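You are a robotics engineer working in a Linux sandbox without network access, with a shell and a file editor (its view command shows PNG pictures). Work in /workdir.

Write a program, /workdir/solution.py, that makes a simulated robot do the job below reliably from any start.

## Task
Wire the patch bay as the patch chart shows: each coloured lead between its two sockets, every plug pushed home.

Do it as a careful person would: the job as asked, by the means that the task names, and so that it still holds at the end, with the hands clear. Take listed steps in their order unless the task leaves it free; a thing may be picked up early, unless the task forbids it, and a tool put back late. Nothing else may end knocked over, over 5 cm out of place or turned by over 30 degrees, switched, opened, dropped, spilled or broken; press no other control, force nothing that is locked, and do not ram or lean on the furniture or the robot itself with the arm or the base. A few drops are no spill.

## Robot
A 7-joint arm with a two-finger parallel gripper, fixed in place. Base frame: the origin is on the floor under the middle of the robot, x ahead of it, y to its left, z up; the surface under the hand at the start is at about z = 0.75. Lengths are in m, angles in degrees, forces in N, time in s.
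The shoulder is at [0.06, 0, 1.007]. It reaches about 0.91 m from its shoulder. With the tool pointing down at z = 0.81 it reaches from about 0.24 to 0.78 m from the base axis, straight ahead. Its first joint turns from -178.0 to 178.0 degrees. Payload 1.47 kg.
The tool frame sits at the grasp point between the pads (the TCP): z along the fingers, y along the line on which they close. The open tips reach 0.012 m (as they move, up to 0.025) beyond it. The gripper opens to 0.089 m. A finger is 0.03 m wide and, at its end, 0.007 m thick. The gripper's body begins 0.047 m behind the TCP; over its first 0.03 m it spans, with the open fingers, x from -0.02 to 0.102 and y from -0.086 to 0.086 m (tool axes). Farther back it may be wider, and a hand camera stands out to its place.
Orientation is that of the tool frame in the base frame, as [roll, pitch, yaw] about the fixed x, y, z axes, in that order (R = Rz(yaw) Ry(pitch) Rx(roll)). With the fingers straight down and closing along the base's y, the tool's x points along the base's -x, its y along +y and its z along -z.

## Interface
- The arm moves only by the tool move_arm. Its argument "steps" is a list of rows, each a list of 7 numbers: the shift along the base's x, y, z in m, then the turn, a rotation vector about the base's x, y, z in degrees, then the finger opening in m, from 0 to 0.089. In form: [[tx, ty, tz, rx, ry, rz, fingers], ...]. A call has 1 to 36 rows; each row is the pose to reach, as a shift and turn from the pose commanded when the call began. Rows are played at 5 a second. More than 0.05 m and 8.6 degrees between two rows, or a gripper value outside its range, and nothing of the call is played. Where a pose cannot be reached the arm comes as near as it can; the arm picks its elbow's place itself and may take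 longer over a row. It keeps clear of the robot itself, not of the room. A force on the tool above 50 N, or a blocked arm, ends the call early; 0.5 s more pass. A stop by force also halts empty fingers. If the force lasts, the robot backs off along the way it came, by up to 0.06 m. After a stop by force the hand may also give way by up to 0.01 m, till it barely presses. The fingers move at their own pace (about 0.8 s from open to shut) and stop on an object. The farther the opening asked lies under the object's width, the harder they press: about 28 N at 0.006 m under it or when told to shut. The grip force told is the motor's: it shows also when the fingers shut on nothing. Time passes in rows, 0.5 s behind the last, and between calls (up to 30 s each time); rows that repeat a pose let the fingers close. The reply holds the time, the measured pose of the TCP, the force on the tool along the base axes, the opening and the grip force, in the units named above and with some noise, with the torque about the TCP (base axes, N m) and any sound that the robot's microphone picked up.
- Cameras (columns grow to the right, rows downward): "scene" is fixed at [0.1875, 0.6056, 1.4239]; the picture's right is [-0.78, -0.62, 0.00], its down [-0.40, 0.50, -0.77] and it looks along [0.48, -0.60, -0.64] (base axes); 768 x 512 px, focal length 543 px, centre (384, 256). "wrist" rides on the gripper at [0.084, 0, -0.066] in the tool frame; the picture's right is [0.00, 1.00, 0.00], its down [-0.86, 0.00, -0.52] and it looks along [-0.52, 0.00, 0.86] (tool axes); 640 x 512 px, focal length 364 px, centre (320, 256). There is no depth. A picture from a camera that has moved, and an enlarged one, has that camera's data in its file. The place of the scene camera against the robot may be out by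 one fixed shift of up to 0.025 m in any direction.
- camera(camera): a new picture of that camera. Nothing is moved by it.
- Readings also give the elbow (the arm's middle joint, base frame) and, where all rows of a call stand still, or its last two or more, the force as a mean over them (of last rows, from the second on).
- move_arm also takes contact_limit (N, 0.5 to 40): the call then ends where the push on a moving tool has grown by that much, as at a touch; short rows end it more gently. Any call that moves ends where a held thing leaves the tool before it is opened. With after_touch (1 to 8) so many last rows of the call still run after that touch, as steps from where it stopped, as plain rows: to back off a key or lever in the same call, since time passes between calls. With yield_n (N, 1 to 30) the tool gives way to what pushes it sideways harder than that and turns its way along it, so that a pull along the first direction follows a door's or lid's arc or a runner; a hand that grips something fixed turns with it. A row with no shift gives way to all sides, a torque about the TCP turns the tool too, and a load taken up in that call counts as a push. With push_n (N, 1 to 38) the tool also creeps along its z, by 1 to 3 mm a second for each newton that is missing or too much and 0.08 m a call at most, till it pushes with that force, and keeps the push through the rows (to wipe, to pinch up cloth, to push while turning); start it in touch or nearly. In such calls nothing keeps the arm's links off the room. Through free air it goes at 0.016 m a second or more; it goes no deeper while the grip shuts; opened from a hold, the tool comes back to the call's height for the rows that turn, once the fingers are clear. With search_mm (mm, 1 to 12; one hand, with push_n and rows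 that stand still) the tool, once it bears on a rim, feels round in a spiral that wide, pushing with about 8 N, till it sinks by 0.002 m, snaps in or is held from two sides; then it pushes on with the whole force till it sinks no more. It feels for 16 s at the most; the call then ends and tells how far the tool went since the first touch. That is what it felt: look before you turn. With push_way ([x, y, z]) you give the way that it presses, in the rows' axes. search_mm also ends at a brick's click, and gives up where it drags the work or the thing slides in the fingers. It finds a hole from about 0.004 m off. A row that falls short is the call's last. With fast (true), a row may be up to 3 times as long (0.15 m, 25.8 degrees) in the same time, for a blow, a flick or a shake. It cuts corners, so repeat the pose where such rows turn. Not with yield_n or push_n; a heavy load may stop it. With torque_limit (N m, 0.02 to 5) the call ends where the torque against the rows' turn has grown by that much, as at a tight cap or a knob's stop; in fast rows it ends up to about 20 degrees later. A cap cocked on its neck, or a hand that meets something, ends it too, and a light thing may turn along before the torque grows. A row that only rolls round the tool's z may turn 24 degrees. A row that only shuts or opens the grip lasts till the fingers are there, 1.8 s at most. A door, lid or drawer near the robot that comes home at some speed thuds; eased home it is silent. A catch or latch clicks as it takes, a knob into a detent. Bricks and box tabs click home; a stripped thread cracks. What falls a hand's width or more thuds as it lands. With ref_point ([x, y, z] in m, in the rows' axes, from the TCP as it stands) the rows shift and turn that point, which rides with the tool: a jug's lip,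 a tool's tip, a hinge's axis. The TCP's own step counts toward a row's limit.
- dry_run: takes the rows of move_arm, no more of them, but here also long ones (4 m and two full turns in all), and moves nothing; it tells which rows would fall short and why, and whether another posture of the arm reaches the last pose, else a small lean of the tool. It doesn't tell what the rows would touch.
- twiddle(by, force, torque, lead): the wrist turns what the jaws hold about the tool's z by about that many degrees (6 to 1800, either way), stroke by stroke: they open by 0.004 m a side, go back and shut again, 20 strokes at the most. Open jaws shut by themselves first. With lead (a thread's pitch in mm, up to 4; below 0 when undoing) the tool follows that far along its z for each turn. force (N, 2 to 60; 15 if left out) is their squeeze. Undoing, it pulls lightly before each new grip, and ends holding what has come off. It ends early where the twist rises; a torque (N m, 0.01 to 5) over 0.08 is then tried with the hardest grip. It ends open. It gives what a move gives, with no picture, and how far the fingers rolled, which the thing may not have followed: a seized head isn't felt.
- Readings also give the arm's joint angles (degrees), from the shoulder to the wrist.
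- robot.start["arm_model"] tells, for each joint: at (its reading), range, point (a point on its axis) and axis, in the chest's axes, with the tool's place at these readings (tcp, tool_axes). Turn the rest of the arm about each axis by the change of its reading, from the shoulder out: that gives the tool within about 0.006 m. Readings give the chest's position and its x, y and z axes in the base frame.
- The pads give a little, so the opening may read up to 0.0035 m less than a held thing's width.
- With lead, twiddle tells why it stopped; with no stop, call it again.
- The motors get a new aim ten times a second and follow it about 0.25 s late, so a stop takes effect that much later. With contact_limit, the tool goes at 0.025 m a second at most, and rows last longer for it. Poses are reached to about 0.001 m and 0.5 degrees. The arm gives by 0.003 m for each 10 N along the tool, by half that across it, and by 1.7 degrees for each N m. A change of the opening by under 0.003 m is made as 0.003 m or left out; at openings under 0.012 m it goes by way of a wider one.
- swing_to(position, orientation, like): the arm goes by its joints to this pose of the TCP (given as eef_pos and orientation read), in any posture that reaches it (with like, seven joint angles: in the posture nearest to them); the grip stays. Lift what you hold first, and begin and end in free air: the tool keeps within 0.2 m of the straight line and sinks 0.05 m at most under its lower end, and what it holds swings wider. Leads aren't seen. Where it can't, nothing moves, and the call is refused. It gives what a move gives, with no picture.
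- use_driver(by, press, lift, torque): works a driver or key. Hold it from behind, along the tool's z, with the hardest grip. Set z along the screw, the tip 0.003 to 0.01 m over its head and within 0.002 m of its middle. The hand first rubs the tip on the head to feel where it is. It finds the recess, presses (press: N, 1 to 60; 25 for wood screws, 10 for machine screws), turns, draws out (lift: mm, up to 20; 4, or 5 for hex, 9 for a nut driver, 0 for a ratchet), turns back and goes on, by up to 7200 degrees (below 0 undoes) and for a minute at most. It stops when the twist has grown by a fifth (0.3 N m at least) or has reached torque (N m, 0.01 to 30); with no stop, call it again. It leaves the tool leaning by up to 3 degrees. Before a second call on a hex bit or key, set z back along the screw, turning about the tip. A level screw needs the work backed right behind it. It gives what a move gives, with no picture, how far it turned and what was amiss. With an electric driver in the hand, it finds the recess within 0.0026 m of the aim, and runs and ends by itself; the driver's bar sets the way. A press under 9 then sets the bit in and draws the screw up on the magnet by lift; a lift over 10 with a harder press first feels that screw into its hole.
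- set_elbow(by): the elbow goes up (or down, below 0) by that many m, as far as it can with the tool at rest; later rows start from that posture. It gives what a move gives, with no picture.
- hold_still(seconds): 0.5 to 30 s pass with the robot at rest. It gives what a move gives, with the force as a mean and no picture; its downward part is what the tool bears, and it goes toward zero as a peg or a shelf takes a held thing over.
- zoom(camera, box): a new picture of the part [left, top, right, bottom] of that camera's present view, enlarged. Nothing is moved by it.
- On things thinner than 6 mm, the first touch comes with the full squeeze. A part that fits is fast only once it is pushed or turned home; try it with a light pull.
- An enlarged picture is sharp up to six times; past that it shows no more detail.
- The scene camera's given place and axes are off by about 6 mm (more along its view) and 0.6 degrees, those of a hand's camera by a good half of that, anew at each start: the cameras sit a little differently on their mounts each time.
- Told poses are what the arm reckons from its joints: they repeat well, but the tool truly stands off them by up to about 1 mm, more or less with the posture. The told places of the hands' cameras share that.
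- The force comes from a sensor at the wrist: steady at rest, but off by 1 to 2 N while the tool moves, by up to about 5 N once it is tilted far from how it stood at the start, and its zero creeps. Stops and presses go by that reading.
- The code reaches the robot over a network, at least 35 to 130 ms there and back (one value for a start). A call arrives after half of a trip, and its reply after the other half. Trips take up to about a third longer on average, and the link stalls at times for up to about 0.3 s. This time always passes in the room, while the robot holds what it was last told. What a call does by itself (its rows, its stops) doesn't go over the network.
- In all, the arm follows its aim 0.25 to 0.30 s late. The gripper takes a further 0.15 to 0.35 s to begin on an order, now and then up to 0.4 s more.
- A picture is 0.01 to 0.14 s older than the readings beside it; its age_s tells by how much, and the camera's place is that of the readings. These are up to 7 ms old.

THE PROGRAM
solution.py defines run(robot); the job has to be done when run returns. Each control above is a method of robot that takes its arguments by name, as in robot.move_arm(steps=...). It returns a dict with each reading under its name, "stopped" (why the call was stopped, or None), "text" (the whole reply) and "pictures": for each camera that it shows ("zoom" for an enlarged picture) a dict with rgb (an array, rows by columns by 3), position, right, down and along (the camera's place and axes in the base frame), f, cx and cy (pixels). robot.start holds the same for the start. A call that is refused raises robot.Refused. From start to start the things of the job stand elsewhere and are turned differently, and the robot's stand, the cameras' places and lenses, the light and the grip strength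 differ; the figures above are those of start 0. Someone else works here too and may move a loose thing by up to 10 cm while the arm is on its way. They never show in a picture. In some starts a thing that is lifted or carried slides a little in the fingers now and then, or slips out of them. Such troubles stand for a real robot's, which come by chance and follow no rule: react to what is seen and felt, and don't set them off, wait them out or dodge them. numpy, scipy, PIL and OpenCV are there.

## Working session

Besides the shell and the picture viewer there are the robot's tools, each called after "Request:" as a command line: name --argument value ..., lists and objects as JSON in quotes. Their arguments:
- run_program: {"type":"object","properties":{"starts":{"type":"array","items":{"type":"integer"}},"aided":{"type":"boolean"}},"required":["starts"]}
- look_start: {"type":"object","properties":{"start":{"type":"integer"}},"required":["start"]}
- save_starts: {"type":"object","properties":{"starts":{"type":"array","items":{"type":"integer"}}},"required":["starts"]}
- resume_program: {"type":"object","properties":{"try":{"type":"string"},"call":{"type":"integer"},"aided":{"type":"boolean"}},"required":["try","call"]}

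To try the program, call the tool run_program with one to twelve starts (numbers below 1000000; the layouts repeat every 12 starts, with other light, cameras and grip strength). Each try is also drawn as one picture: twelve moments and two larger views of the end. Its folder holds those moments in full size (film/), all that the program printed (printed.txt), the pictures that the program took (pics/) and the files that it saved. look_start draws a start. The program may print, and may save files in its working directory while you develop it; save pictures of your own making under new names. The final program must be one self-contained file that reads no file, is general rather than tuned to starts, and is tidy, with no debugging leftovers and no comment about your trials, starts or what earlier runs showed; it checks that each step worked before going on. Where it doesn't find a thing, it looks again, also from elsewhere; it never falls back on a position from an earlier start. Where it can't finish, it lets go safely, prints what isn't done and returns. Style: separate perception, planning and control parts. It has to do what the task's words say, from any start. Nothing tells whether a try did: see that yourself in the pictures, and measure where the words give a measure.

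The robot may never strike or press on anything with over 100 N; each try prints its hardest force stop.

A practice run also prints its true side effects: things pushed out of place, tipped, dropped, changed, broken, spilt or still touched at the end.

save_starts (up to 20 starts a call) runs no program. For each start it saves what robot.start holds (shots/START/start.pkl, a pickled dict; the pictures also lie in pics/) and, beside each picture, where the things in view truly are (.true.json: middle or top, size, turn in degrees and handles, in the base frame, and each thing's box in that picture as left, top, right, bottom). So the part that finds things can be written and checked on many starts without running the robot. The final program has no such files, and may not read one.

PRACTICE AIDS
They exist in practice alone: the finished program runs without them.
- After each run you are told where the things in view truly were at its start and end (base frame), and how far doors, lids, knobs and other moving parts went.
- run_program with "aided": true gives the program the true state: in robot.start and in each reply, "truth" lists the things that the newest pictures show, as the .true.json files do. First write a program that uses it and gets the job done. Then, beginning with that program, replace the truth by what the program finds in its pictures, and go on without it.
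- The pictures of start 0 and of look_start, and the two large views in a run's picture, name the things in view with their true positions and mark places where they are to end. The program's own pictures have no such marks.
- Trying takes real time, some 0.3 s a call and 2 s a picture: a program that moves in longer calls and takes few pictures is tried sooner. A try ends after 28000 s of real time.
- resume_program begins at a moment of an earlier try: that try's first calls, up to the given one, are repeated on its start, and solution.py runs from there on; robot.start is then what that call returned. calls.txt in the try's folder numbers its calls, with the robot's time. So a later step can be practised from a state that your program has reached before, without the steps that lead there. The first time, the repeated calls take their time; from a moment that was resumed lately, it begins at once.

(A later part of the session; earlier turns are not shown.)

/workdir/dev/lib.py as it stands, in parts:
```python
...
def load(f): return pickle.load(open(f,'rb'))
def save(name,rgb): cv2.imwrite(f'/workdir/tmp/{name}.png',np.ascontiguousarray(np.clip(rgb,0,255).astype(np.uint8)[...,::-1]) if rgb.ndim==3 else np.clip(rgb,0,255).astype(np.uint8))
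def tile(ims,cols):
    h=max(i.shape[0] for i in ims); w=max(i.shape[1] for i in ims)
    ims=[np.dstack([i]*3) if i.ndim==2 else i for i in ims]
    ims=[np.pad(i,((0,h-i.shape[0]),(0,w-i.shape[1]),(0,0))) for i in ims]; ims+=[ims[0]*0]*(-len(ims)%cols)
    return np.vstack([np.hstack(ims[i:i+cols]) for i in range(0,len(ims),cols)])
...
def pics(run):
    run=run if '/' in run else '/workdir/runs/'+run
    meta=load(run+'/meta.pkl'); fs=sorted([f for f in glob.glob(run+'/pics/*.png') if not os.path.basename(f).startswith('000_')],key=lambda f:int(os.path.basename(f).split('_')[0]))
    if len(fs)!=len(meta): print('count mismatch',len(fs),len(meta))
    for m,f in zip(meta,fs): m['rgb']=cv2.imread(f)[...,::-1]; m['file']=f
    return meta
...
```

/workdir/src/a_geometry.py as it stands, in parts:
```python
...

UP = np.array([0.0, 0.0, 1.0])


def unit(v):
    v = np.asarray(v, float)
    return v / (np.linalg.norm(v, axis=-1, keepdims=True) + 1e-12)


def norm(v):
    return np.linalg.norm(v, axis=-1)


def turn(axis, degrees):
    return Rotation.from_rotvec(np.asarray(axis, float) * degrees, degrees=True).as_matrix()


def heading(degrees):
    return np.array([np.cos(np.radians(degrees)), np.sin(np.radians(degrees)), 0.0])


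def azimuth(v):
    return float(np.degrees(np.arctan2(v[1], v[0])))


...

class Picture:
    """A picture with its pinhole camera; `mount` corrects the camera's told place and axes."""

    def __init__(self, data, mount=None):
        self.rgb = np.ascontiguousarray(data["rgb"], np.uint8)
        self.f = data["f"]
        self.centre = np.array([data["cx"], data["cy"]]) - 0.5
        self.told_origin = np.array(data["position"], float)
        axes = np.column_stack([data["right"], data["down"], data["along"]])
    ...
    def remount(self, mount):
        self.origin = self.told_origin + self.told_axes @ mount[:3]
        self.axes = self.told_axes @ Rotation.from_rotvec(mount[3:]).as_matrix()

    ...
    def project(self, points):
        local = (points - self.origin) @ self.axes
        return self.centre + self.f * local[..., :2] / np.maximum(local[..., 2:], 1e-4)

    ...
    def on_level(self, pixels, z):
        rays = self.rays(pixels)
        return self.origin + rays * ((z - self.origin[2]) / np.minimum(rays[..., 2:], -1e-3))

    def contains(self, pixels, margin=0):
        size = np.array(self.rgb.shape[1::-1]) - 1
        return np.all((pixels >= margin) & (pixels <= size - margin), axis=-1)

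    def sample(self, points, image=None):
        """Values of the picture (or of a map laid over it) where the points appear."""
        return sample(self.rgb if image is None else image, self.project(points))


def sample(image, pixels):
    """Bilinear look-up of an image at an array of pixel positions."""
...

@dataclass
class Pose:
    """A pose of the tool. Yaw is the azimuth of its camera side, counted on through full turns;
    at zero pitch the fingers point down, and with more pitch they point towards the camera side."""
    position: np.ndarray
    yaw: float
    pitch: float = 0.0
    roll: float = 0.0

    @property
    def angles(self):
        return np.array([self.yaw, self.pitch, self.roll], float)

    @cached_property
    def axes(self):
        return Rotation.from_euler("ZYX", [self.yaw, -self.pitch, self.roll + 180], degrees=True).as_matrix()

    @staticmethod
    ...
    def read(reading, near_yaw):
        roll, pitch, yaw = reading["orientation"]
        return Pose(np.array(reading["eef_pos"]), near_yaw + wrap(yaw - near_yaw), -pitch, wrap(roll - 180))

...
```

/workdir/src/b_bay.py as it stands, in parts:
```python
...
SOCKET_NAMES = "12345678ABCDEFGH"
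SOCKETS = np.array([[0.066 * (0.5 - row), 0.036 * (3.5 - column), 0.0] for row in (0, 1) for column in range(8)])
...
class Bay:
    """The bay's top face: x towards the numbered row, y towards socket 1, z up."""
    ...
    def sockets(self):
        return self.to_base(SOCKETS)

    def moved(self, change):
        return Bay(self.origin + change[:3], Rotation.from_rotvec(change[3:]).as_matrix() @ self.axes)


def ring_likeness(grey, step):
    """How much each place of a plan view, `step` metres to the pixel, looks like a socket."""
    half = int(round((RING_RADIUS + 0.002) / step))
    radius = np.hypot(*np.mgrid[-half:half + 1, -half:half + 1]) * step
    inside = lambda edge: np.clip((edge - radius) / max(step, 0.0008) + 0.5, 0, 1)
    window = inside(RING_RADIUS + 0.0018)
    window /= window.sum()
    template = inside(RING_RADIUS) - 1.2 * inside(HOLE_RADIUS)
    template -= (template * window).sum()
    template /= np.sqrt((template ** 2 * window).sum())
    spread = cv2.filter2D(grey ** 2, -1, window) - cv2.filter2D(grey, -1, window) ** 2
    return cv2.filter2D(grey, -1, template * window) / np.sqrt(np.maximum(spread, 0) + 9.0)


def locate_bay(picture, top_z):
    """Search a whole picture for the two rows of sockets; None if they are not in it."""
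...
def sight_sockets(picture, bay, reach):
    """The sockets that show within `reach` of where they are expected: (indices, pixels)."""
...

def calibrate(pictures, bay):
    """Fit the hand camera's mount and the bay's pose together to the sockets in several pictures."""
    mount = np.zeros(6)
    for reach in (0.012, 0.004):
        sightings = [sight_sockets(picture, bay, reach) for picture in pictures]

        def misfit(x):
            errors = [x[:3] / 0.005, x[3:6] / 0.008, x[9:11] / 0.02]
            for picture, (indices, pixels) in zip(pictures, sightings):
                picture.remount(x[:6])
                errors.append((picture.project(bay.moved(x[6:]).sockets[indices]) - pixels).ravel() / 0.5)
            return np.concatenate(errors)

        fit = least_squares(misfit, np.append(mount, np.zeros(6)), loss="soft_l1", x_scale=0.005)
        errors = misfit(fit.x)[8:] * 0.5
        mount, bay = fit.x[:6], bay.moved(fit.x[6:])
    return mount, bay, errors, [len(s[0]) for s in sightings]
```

View /workdir/tmp/a.png

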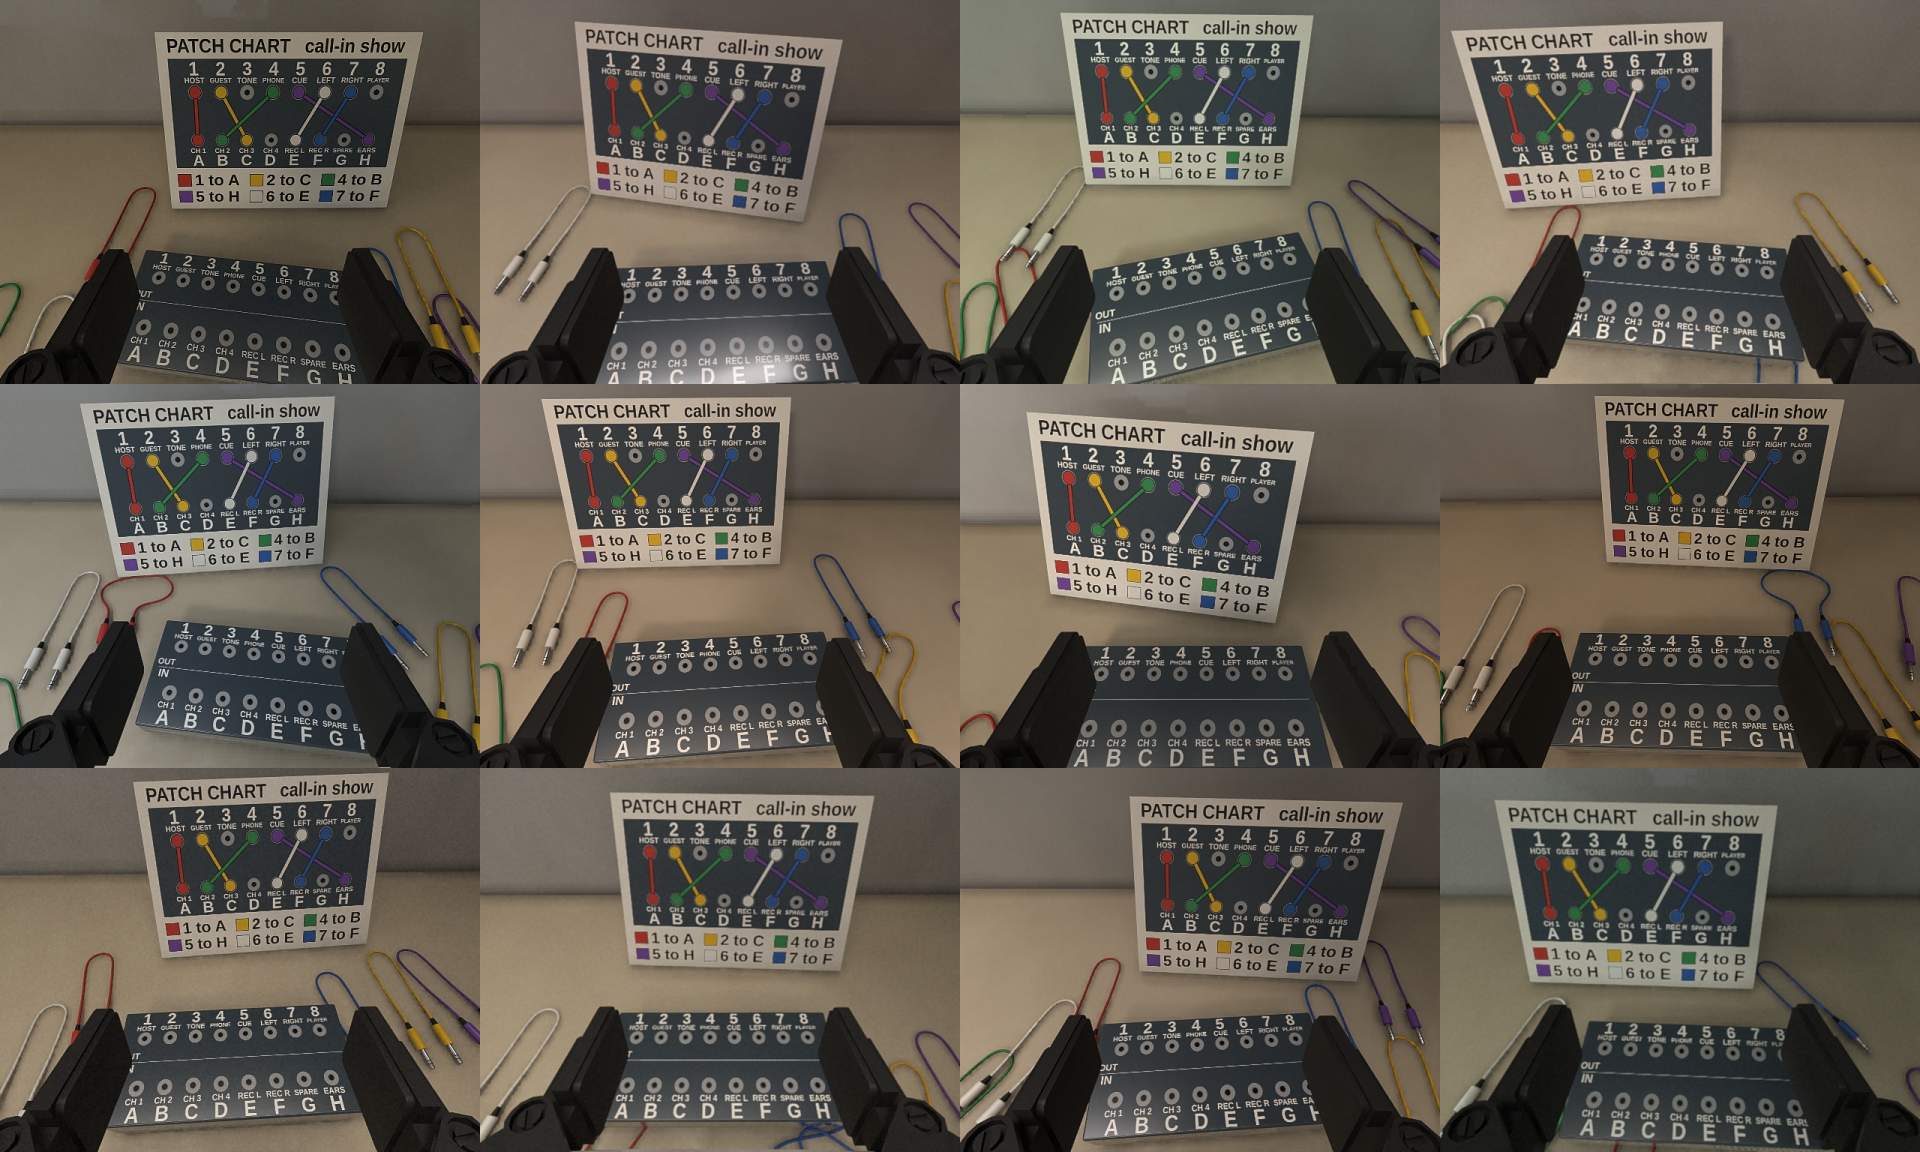

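View /workdir/tmp/b.png

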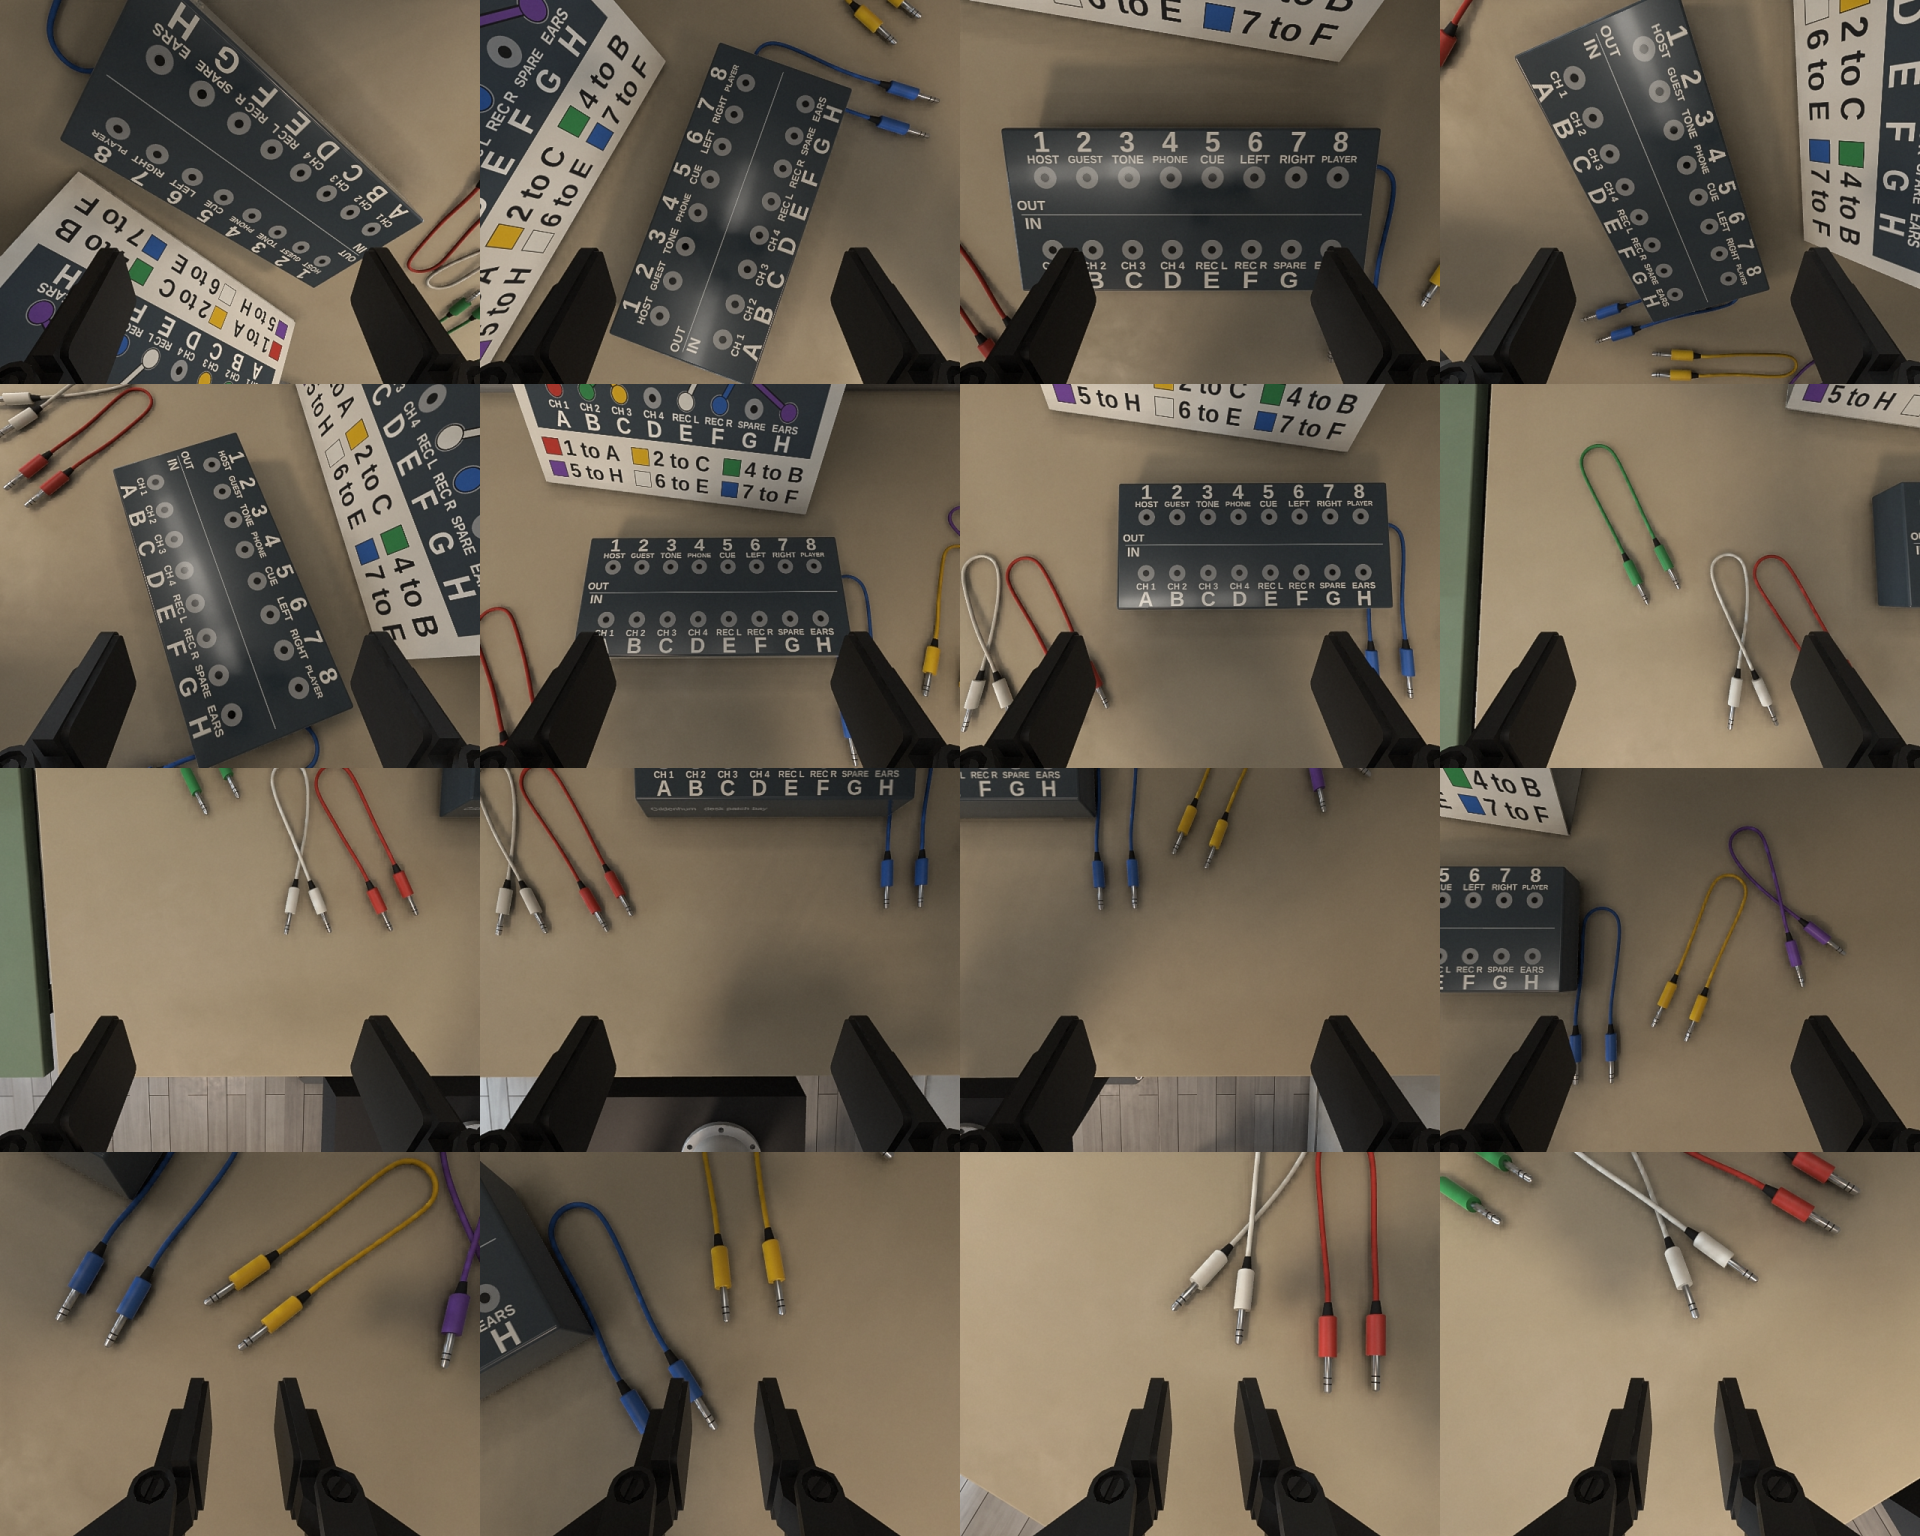

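```bash
cd /workdir; sed -i 's|errors = \[x\[:3\] / 0.005, x\[3:6\] / 0.008|errors = [x[:3] / 0.012, x[3:6] / 0.015|' src/b_bay.py
cat > dev/t5.py <<'E'
exec(open('/workdir/dev/lib.py').read())
M={}; outs=[]
def quads(P):
    grey=cv2.GaussianBlur(P.rgb.min(2),(0,0),0.7)
    top=np.percentile(grey,98)
    for share in (0.6,0.5,0.7,0.4):
        cs,h=cv2.findContours((grey>share*top).astype(np.uint8),cv2.RETR_CCOMP,cv2.CHAIN_APPROX_NONE)
        for c,hh in zip(cs,h[0]):
            if hh[3]<0 or cv2.contourArea(c)<5000: continue
            hull=cv2.convexHull(c); q=cv2.approxPolyDP(hull,0.03*cv2.arcLength(hull,True),True)[:,0].astype(float)
            if len(q)==4:
                q=q[np.argsort(np.arctan2(*(q-q.mean(0)).T[::-1]))]; return q
for s in range(12,24):
    t0=time.time(); m=pics(f'015_start{s}'); ps=[Picture(p) for p in m[:6]]
    mount,b,e,n=calibrate(ps,locate_bay(ps[-1],0.805)); M[s]=(mount,b.origin,b.axes)
    P=Picture(m[6],mount); q=quads(P)
    H=cv2.getPerspectiveTransform(q.astype('f4'),np.float32([[50,60],[450,60],[450,270],[50,270]])); outs.append(cv2.warpPerspective(P.rgb,H,(500,400)))
    tr=[(t['centre'],t['yaw'],t['size']) for p in m for t in p['truth'] if t['name']=='patch chart'][:1]; tb=[(t['centre'],t['yaw']) for p in m for t in p['truth'] if t['name']=='patch bay'][:1]
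    Q=Picture(m[10],mount); xs=np.arange(0.1,0.35,0.002); v=Q.sample(np.c_[xs,xs*0,xs*0+0.75]).astype(float).sum(1)
    print(s,mount,b.origin,Rotation.from_matrix(b.axes).as_rotvec(degrees=True).round(2),e.std().round(2),n,tb,tr,'edge',xs[np.diff(v).argmax()].round(3),round(time.time()-t0,1))
    def f(x):
        A=turn(UP,x[2])@turn([0,1,0],x[3]); loc=np.array([[0,x[4],x[5]],[0,-x[4],x[5]],[0,-x[4],x[6]],[0,x[4],x[6]]])
        return np.r_[(P.project(np.r_[x[:2],0.75]+loc@A.T)-q).ravel(), 1e4*(x[6]/(x[5]-x[6])-85/210)]
    print('   ',least_squares(f,[0.82,0,0,15,0.17,0.23,0.07]).x)
pickle.dump(M,open('tmp/cal15.pkl','wb'))
save('a',tile([np.mean(outs,0),outs[1]],2))
E
python3 dev/t5.py
```

```text
12 [-0.0003 -0.0037 -0.0033 -0.003   0.0063 -0.0014] [ 0.622  -0.0539  0.8039] [ 0.08  0.11 -6.46] 0.21 [16, 16, 12, 16, 16, 16] [] [] edge 0.116 5.4
    [ 0.8403 -0.1317  0.9255 30.8278  0.199   0.2617  0.0754]
13 [-0.0028 -0.0017 -0.0006 -0.0007  0.0023  0.0027] [ 0.5703 -0.0403  0.8047] [-0.05 -0.01  2.31] 0.16 [16, 13, 14, 13, 15, 16] [] [] edge 0.118 5.3
    [ 0.7961  0.0123 -8.378  29.5081  0.1972  0.2608  0.0751]
14 [-0.0016 -0.0006  0.0053  0.0039  0.0064 -0.0178] [0.56   0.0534 0.8035] [ 0.01 -0.08 12.27] 0.37 [16, 13, 13, 16, 13, 16] [] [] edge 0.2 5.9
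    [ 0.8173  0.0925  1.5935 30.355   0.1977  0.2612  0.0753]
15 [-0.0004  0.0029 -0.0048 -0.0028 -0.0032  0.0063] [ 0.6034 -0.0602  0.8053] [-0.33  0.16 -5.33] 0.29 [16, 11, 12, 16, 12, 16] [] [] edge 0.198 6.1
    [ 0.8083  0.0649  3.7747 23.4187  0.1895  0.2567  0.074 ]
16 [-0.0012  0.0001 -0.004  -0.0071  0.001  -0.002 ] [ 0.5791 -0.0521  0.8044] [ 0.03 -0.08 -6.09] 0.1 [16, 13, 13, 13, 16, 16] [] [] edge 0.198 6.1
    [ 0.8263  0.0215  4.3273 30.3879  0.1986  0.2618  0.0754]
17 [-0.0019 -0.0034 -0.0015  0.0024  0.0164 -0.0229] [ 0.548  -0.0406  0.8056] [-0.12  0.18  4.61] 0.49 [16, 15, 12, 14, 13, 16] [] [] edge 0.194 5.9
    [ 0.8199  0.0497  3.5622 31.2048  0.1985  0.2621  0.0755]
18 [-0.0021  0.0007  0.0062  0.0048  0.0042 -0.002 ] [ 0.6362 -0.0616  0.8048] [-0.09  0.07  0.22] 0.12 [16, 16, 13, 16, 15, 16] [] [] edge 0.198 5.5
    [ 0.8183  0.0031 -7.8812 30.0048  0.1978  0.2615  0.0754]
19 [ 0.0021 -0.0018  0.0016  0.0029  0.0003  0.0025] [0.5511 0.0485 0.8045] [-0.1  -0.2  -1.54] 0.19 [16, 14, 15, 16, 14, 16] [] [] edge 0.2 5.5
    [ 0.8203 -0.0068 -3.222  30.3156  0.1994  0.2627  0.0757]
20 [ 0.0018  0.0015  0.0045 -0.0075  0.0012  0.0116] [ 0.5412 -0.0536  0.8049] [ 0.01 -0.2   2.13] 0.12 [16, 13, 12, 14, 12, 16] [] [] edge 0.202 6.0
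    [ 0.7886 -0.1169  3.3164 29.1305  0.1979  0.2611  0.0752]
21 [-0.0014  0.0002 -0.0111 -0.0056 -0.0027 -0.0022] [ 0.6133 -0.1653  0.8053] [0.36 0.01 0.24] 0.09 [16, 11, 10, 13, 13, 16] [] [] edge 0.2 6.8
    [ 0.828  -0.1906 -1.6292 30.6695  0.2002  0.2606  0.0751]
22 [ 0.0006 -0.0004 -0.0021  0.0064 -0.0077  0.01  ] [0.5727 0.0452 0.8044] [0.17 0.15 3.09] 0.31 [16, 13, 12, 12, 15, 16] [] [] edge 0.196 6.2
    [ 0.7737 -0.0298 -4.0139 30.0685  0.1977  0.2611  0.0752]
23 [-0.0024  0.0027 -0.0032 -0.0008  0.0109 -0.0067] [0.6518 0.0092 0.8062] [ 0.19  0.16 -1.95] 0.24 [16, 16, 10, 15, 14, 15] [] [] edge 0.246 6.5
    [ 0.8438  0.0986 -0.6469 30.0704  0.1982  0.2608  0.0752]
```

View /workdir/tmp/a.png

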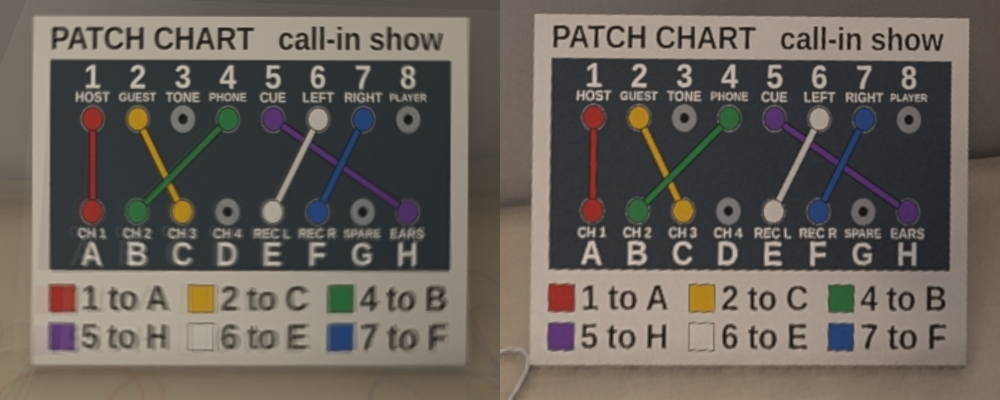

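```bash
cd /workdir; cat > dev/t6.py <<'E'
exec(open('/workdir/dev/lib.py').read())
M=load('tmp/cal15.pkl')
for s in (12,14,15,17,22,23):
    m=pics(f'015_start{s}'); mount,o,A=M[s]; b=Bay(o,A); ps=[Picture(p,mount) for p in m[:6]]
    S=[sight_sockets(p,b,0.004) for p in ps]
    def f(x,mode):
        e=[x[:3]/0.012,x[3:6]/0.015,x[12:30]/(0.0006 if mode&1 else 1e-6),x[30:]/(0.05 if mode&2 else 1e-6)]
        for k,(p,(i,px)) in enumerate(zip(ps,S)):
            p.remount(x[:6]); u=(p.project(b.moved(x[6:12]).sockets[i]+x[12+3*k:15+3*k])-p.centre)/p.f
            e.append(((p.centre+p.f*u*(1+x[30]+x[31]*(u**2).sum(1,keepdims=True)))-px).ravel()/0.15)
        return np.concatenate(e)
    for mode in (1,2,3):
        r=least_squares(f,np.r_[mount,np.zeros(26)],args=(mode,),x_scale=0.003); print(s,mode,(r.fun[26:]*0.15).std().round(3),r.x[:6],r.x[6:9]+o,r.x[30:],np.abs(r.x[12:30]).max().round(4))
E
python3 dev/t6.py
```

```text
12 1 0.053 [ 0.0003 -0.0026 -0.0037  0.0006  0.0042  0.0027] [ 0.622  -0.0538  0.8043] [0. 0.] 0.0005
12 2 0.208 [-0.0003 -0.0037 -0.0031 -0.0029  0.0062 -0.0014] [ 0.6221 -0.0538  0.8039] [-0.0007  0.0006] 0.0
12 3 0.053 [ 0.0003 -0.0026 -0.0041  0.0005  0.0042  0.003 ] [ 0.622  -0.0538  0.8042] [0.0013 0.001 ] 0.0004
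14 1 0.11 [-0.0013 -0.0005  0.0052  0.0039  0.0054 -0.0167] [0.5599 0.0534 0.8037] [-0.  0.] 0.0009
14 2 0.368 [-0.0018 -0.0006  0.0045  0.0036  0.0069 -0.0185] [0.56   0.0534 0.8036] [0.0022 0.004 ] 0.0
14 3 0.109 [-0.0014 -0.0005  0.0052  0.004   0.0054 -0.0166] [0.5599 0.0534 0.8038] [-0.0002  0.0018] 0.0009
15 1 0.071 [-0.0011  0.0023 -0.0047 -0.0047 -0.0008 -0.0019] [ 0.6034 -0.0602  0.805 ] [-0.  0.] 0.0007
15 2 0.287 [-0.0004  0.0031 -0.0039 -0.0022 -0.0032  0.0053] [ 0.6033 -0.0602  0.8054] [-0.0043  0.0025] 0.0
15 3 0.071 [-0.0011  0.0024 -0.0045 -0.0046 -0.0008 -0.0021] [ 0.6034 -0.0602  0.805 ] [-0.001   0.0006] 0.0006
17 1 0.113 [ 0.0014 -0.0032 -0.0016  0.0032  0.0051 -0.005 ] [ 0.5477 -0.0403  0.8056] [ 0. -0.] 0.0014
17 2 0.478 [-0.0021 -0.0035 -0.0001  0.0023  0.0171 -0.0248] [ 0.548  -0.0406  0.8057] [-0.0046 -0.0031] 0.0
17 3 0.113 [ 0.0014 -0.0032 -0.0017  0.0031  0.0051 -0.0049] [ 0.5477 -0.0403  0.8056] [ 0.0004 -0.0001] 0.0014
22 1 0.064 [-0.0007 -0.0012 -0.0017  0.004  -0.0033 -0.0013] [0.573  0.0451 0.8042] [-0. -0.] 0.0005
22 2 0.309 [ 0.0004 -0.0005 -0.0032  0.0062 -0.0073  0.0104] [0.5728 0.0452 0.8043] [0.0043 0.0019] 0.0
22 3 0.064 [-0.0007 -0.0012 -0.0015  0.004  -0.0034 -0.0011] [0.5729 0.0451 0.8043] [-0.0008 -0.0006] 0.0005
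23 1 0.084 [-0.0014  0.0027 -0.0032 -0.0007  0.0077  0.0023] [0.6516 0.0094 0.8062] [0. 0.] 0.0005
23 2 0.239 [-0.0024  0.0027 -0.004  -0.0008  0.011  -0.0076] [0.6518 0.0092 0.8062] [0.0029 0.0008] 0.0
23 3 0.083 [-0.0015  0.0027 -0.004  -0.0007  0.0078  0.0016] [0.6516 0.0094 0.8062] [0.0025 0.0022] 0.0005
```

```bash
cd /workdir; python3 - <<'E'
import re
s=open('src/b_bay.py').read()
i=s.index('def calibrate')
s=s[:i]+'''def calibrate(pictures, bay):
    """Fit the hand camera's mount and the bay's pose together to the sockets in several pictures.

    Each picture may be off by the arm's own small error. Gives (mount, bay), or None if they don't agree."""
    spread = np.r_[[0.012] * 3, [0.015] * 3, 1, 1, 0.003, 0.02, 0.02, 1, [0.0006] * 3 * len(pictures)]
    guess = np.zeros(len(spread))
    for reach in (0.014, 0.003):
        sightings = [sight_sockets(picture, bay.moved(guess[6:12]), reach) for picture in pictures]

        def misfit(x):
            sockets, errors = bay.moved(x[6:12]).sockets, [x / spread]
            for picture, (indices, pixels), slack in zip(pictures, sightings, x[12:].reshape(-1, 3)):
                picture.remount(x[:6])
                errors.append((picture.project(sockets[indices] + slack) - pixels).ravel() / 0.2)
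            return np.concatenate(errors)

        guess = least_squares(misfit, guess, loss="soft_l1", f_scale=2, x_scale=0.003, max_nfev=60).x
        errors = np.abs(misfit(guess))
    if min(len(indices) for indices, _ in sightings) < 5 or np.percentile(errors, 90) > 2.5:
        return None
    return guess[:6], bay.moved(guess[6:12])


def refine_bay(picture, bay, reach=0.006):
    """The bay's pose from the sockets that show near their expected places; None if too few do."""
    indices, pixels = sight_sockets(picture, bay, reach)
    if len(indices) < 3:
        return None
    spread = np.array([1, 1, 0.001, 0.004, 0.004, 1])

    def misfit(change):
        return np.r_[change / spread, (picture.project(bay.moved(change).sockets[indices]) - pixels).ravel() / 0.2]

    fit = least_squares(misfit, np.zeros(6), loss="soft_l1", x_scale=0.003)
    return bay.moved(fit.x) if np.median(np.abs(fit.fun[6:])) < 2 else None


'''
open('src/b_bay.py','w').write(s)
E
cat > src/c_chart.py <<'E'
# ---------------------------------------------------------------------------
# Perception: the chart
# ---------------------------------------------------------------------------

CHART_LEAN = 30.0
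PANEL_CORNERS = np.array([[0, 0.198, 0.261], [0, -0.198, 0.261], [0, -0.198, 0.075], [0, 0.198, 0.075]])
PANEL_DISCS = np.array([[0, 0.0447 * (3.5 - column), height] for height in (0.209, 0.127) for column in range(8)])


@dataclass
class Patch:
    """One line of the chart: a lead's colour as the hand camera sees it, and its two sockets."""
    rgb: np.ndarray
    sockets: tuple

    @property
    def name(self):
        return " to ".join(SOCKET_NAMES[socket] for socket in self.sockets)


def dark_panels(picture):
    """The corners of dark quadrangles inside a bright frame, clockwise from the top left."""
    grey = cv2.GaussianBlur(picture.rgb.min(2), (0, 0), 0.7)
    for level in np.percentile(grey, 98) * np.array([0.6, 0.7, 0.5, 0.8, 0.4]):
        outlines, family = cv2.findContours(np.uint8(grey > level), cv2.RETR_CCOMP, cv2.CHAIN_APPROX_NONE)
        for outline, (_, _, _, parent) in zip(outlines, family[0]):
            if parent < 0 or cv2.contourArea(outline) < 5000:
                continue
            hull = cv2.convexHull(outline)
            corners = cv2.approxPolyDP(hull, 0.03 * cv2.arcLength(hull, True), True)[:, 0]
            if len(corners) == 4:
                across, down = (corners - corners.mean(0)).T
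                yield corners[np.argsort(np.arctan2(down, across))]


def locate_chart(picture):
    """The chart's face (origin at the middle of its foot, y to its left, z up its slope), or None."""
    def face(x):
        return Frame(np.array([x[0], x[1], TABLE_Z]), turn(UP, x[2]) @ turn([0, 1, 0], CHART_LEAN))

    for corners in dark_panels(picture):
        guess = np.r_[picture.on_level(corners[2:].mean(0), TABLE_Z + 0.07)[:2], azimuth(picture.axes[:, 2])]
        fit = least_squares(lambda x: (picture.project(face(x).to_base(PANEL_CORNERS)) - corners).ravel(), guess,
                            loss="soft_l1", x_scale=[0.01, 0.01, 3])
        if np.median(np.abs(fit.fun)) < 2 and np.abs(fit.fun).max() < 12:
            return face(fit.x)
    return None


def read_chart(picture, chart):
    """The patches on the chart and the colour of its paper; None unless the discs pair up clearly."""
    def colour_at(point, size):
        grid = np.array(list(itertools.product([0], *[np.linspace(-size, size, 5)] * 2)))
        return np.median(picture.sample(chart.to_base(point + grid)), 0)

    paper = np.median([colour_at([0, side * 0.206, z], 0.002) for side in (-1, 1) for z in (0.1, 0.17, 0.24)], 0)
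    colours = [colour_at(disc, 0.004) for disc in PANEL_DISCS]
    used = [k for k, disc in enumerate(PANEL_DISCS) if (colour_at(disc, 0.0015) / paper).max() > 0.45]
    patches = []
    for k in used:
        others = sorted((norm((colours[k] - colours[j]) / paper), j) for j in used if j != k)
        if len(others) == 0 or others[0][0] > 0.3 or (len(others) > 1 and others[1][0] < 1.5 * others[0][0]):
            return None
        if k < others[0][1]:
            patches.append(Patch((colours[k] + colours[others[0][1]]) / 2, (k, others[0][1])))
    if not patches or sorted(socket for patch in patches for socket in patch.sockets) != used:
        return None
    return patches, paper


E
python3 - <<'E'
s=open('/workdir/src/b_bay.py').read()
a=s.index('@dataclass\nclass Bay'); b=s.index('def ring_likeness')
s=s[:a]+'''class Bay(Frame):
    """The bay's top face: x towards the numbered row, y towards socket 1, z up."""

    @property
    def sockets(self):
        return self.to_base(SOCKETS)

    def moved(self, change):
        return Bay(self.origin + change[:3], Rotation.from_rotvec(change[3:]).as_matrix() @ self.axes)


'''+s[b:]
open('/workdir/src/b_bay.py','w').write(s)
s=open('/workdir/src/a_geometry.py').read()
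s=s.replace('UP = np.array([0.0, 0.0, 1.0])\n','UP = np.array([0.0, 0.0, 1.0])\nTABLE_Z = 0.75\n')
s=s.replace('class Picture:','''@dataclass
class Frame:
    origin: np.ndarray
    axes: np.ndarray

    @property
    def yaw(self):
        return azimuth(self.axes[:, 0])

    def to_base(self, local):
        return self.origin + np.asarray(local) @ self.axes.T

    def to_local(self, points):
        return (points - self.origin) @ self.axes


class Picture:''')
open('/workdir/src/a_geometry.py','w').write(s)
E
cat >> dev/lib.py <<'E'
def true_plugs(truth):
    out=[]
    for t in truth or []:
        if t['name'].endswith(' plug'):
            ti=np.radians(t.get('tilt',0)); d=heading(t['yaw']+90)*np.sin(ti)+UP*np.cos(ti); out.append((t['name'].split()[0],np.array(t['centre'])-0.008*d,-d))
    return out
NAMES=['red','yellow','green','purple','white','blue']
E
cat > dev/t7.py <<'E'
exec(open('/workdir/dev/lib.py').read())
M={}
ch=lambda c:np.round(100*np.log((c[[0,2]]+2)/(c[1]+2))).astype(int).tolist()
for s in range(12,24):
    t0=time.time(); m=pics(f'015_start{s}'); ps=[Picture(p) for p in m[:6]]
    mount,b=calibrate(ps,locate_bay(ps[-1],0.805)); P=Picture(m[6],mount); c=locate_chart(P); pa,paper=read_chart(P,c)
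    M[s]=(mount,b.origin,b.axes,[p.rgb for p in pa],paper)
    print(s,b.origin,c.origin[:2],round(c.yaw,1),[p.name for p in pa],paper,round(time.time()-t0,1), 'empty max',max((P.sample(c.to_base(PANEL_DISCS[[2,7,11,14]]))/paper).max(1)).round(2),'used min',min((p.rgb/paper).max() for p in pa).round(2))
    if s%3: continue
    for n,p in zip(NAMES,pa):
        o=[]
        for d in m[7:]:
            Q=Picture(d,mount)
            for nn,F,t in true_plugs(d['truth']):
                px=Q.project(F-0.017*t)
                if nn==n and Q.contains(px,10) and px[1]<280: o.append(ch(Q.sample(F-np.linspace(0.008,0.026,9)[:,None]*t).mean(0)))
        print('  ',n,ch(p.rgb),o[:7])
    print('   paper',ch(paper),'table',[ch(np.median(d['rgb'][:280].reshape(-1,3),0)) for d in m[7:13]],'bay',ch(Picture(m[7],mount).sample(b.to_base([[0.012,y,0] for y in np.arange(-.1,.1,.01)])).mean(0)))
pickle.dump(M,open('tmp/cal15.pkl','wb'))
E
python3 dev/t7.py
```

```text
12 [ 0.622  -0.0538  0.8043] [ 0.8418 -0.1304] 0.5 ['1 to A', '2 to C', '4 to B', '5 to H', '6 to E', '7 to F'] [149.5 139.  121.5] 6.8 empty max 0.15 used min 0.62
   red [118, -23] [[112, -28], [115, -29], [110, -22], [109, -21]]
   yellow [28, -165] [[30, -158], [30, -157], [29, -123], [27, -122], [30, -145], [29, -142], [28, -136]]
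   green [-83, -63] [[-72, -59], [-69, -57], [-73, -61], [-73, -62], [-73, -62], [-77, -64], [-76, -60]]
   purple [47, 69] []
   white [5, -12] [[4, -9], [3, -9], [6, -14], [7, -14], [5, -11], [5, -10], [3, -8]]
   blue [-60, 51] [[-46, 46], [-48, 49], [-51, 48], [-50, 49], [-40, 44], [-37, 41], [-32, 40]]
   paper [7, -13] table [[11, -23], [11, -24], [11, -23], [11, -22], [12, -21], [11, -23]] bay [-10, 2]
13 [ 0.5703 -0.0404  0.8048] [0.7963 0.0127] -8.1 ['1 to A', '2 to C', '4 to B', '5 to H', '6 to E', '7 to F'] [164.5 150.5 138.5] 6.4 empty max 0.19 used min 0.67
14 [0.5599 0.0534 0.8038] [0.818  0.0929] 1.4 ['1 to A', '2 to C', '4 to B', '5 to H', '6 to E', '7 to F'] [180.5 181.5 163.5] 6.4 empty max 0.19 used min 0.66
15 [ 0.6034 -0.0602  0.805 ] [0.8009 0.069 ] 4.3 ['1 to A', '2 to C', '4 to B', '5 to H', '6 to E', '7 to F'] [190.  177.5 162.5] 5.8 empty max 0.19 used min 0.66
   red [110, -20] [[73, -11], [85, -11], [104, -18], [106, -18], [108, -20], [110, -22], [101, -17]]
   yellow [26, -142] [[25, -106], [26, -104], [26, -121], [27, -118], [26, -110], [26, -104]]
   green [-75, -57] [[-69, -55], [-71, -55], [-50, -42], [-58, -47], [-58, -48]]
   purple [45, 67] []
   white [6, -8] [[5, -8], [5, -8], [5, -8], [5, -8], [5, -7], [5, -7]]
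   blue [-50, 51] [[-44, 50], [-43, 49], [-17, 32], [-18, 32]]
   paper [7, -9] table [[12, -19], [11, -19], [11, -17], [11, -18], [12, -18], [12, -20]] bay [-4, 2]
16 [ 0.5792 -0.0521  0.8046] [0.8275 0.0209] 4.9 ['1 to A', '2 to C', '4 to B', '5 to H', '6 to E', '7 to F'] [168.  167.5 160. ] 4.9 empty max 0.2 used min 0.68
17 [ 0.5477 -0.0404  0.8056] [0.8235 0.0549] 1.4 ['1 to A', '2 to C', '4 to B', '5 to H', '6 to E', '7 to F'] [187.  170.5 152.5] 5.3 empty max 0.18 used min 0.67
18 [ 0.6362 -0.0615  0.8047] [0.8188 0.004 ] -8.2 ['1 to A', '2 to C', '4 to B', '5 to H', '6 to E', '7 to F'] [194.5 183.  166.5] 5.3 empty max 0.18 used min 0.66
   red [112, -21] [[91, -15], [92, -15], [114, -24], [111, -23], [89, -13], [83, -11], [87, -12]]
   yellow [26, -149] [[29, -140], [28, -141], [31, -141], [30, -144], [29, -139], [28, -145]]
   green [-78, -59] [[-68, -54], [-70, -58], [-75, -59], [-74, -57]]
   purple [45, 70] []
   white [5, -8] [[4, -6], [6, -9], [8, -13], [9, -12], [7, -11], [6, -9], [4, -7]]
   blue [-55, 53] [[-41, 51], [-43, 50], [-46, 49], [-44, 47], [-46, 48], [-47, 46]]
   paper [6, -9] table [[12, -16], [11, -21], [12, -22], [13, -20], [12, -19], [13, -20]] bay [-9, 4]
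19 [0.551  0.0485 0.8046] [ 0.8219 -0.0066] -3.5 ['1 to A', '2 to C', '4 to B', '5 to H', '6 to E', '7 to F'] [150.5 134.5 114.5] 6.3 empty max 0.15 used min 0.64
20 [ 0.5411 -0.0536  0.805 ] [ 0.789  -0.1173] 3.5 ['1 to A', '2 to C', '4 to B', '5 to H', '6 to E', '7 to F'] [161.  150.5 135.5] 6.5 empty max 0.21 used min 0.65
21 [ 0.6133 -0.1653  0.8052] [ 0.8264 -0.1899] -1.7 ['1 to A', '2 to C', '4 to B', '5 to H', '6 to E', '7 to F'] [172.  160.5 145. ] 6.6 empty max 0.19 used min 0.64
   red [110, -20] [[105, -20], [70, -10], [71, -10], [107, -20]]
   yellow [27, -146] [[23, -87], [24, -90], [25, -104], [25, -103], [24, -108], [25, -110]]
   green [-75, -56] [[-66, -53], [-68, -54], [-57, -47], [-53, -45], [-68, -53], [-67, -52], [-73, -57]]
   purple [46, 68] []
   white [5, -8] [[5, -8], [5, -8], [6, -9], [5, -8], [5, -8], [5, -9], [5, -8]]
   blue [-53, 51] [[-30, 42], [-33, 45], [-28, 39], [-26, 39], [-46, 49], [-44, 48], [-40, 47]]
   paper [7, -10] table [[10, -20], [11, -20], [10, -19], [10, -18], [12, -18], [11, -19]] bay [-9, 4]
22 [0.5729 0.0451 0.8043] [ 0.7745 -0.0324] -2.8 ['1 to A', '2 to C', '4 to B', '5 to H', '6 to E', '7 to F'] [146.  134.5 120.5] 6.1 empty max 0.19 used min 0.67
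23 [0.6516 0.0094 0.8061] [0.8444 0.1008] -1.6 ['1 to A', '2 to C', '4 to B', '5 to H', '6 to E', '7 to F'] [151.5 151.  137.5] 6.1 empty max 0.16 used min 0.67
```

```bash
cd /workdir; cat > dev/t8.py <<'E'
exec(open('/workdir/dev/lib.py').read())
M=load('tmp/cal15.pkl'); out=[]
for s in (12,13,16,18,19,23):
    m=pics(f'015_start{s}'); mount,o,A,cols,paper=M[s]
    for d,n in ((m[13],'yellow'),(m[15],'white')):
        P=Picture(d,mount); F,t=[(F,t) for nn,F,t in true_plugs(d['truth']) if nn==n][0]; side=unit(np.cross(t,F-P.origin))
        v,u=np.mgrid[-0.015:0.015:0.00015,-0.055:0.04:0.00015]
        im=P.sample(F+u[...,None]*t+v[...,None]*side).copy()
        if n=='white':
            L=np.log(cv2.GaussianBlur(P.rgb.astype('f4'),(0,0),1)+3)-np.log(cols[4]+3).astype('f4'); w=P.sample(F+u[...,None]*t+v[...,None]*side,np.ascontiguousarray(L[...,2]-L[...,0]))
        for k in range(-50,40,10):
            x=int((k/1000+0.055)/0.00015); im[:40,x]=(255,0,0); im[-40:,x]=(255,0,0); cv2.putText(im,str(k),(x,12),0,0.4,(255,255,0))
        out.append(im)
    out.append(200+w*800)
save('a',tile(out,3))
E
python3 dev/t8.py
```

```text
(no output)
```

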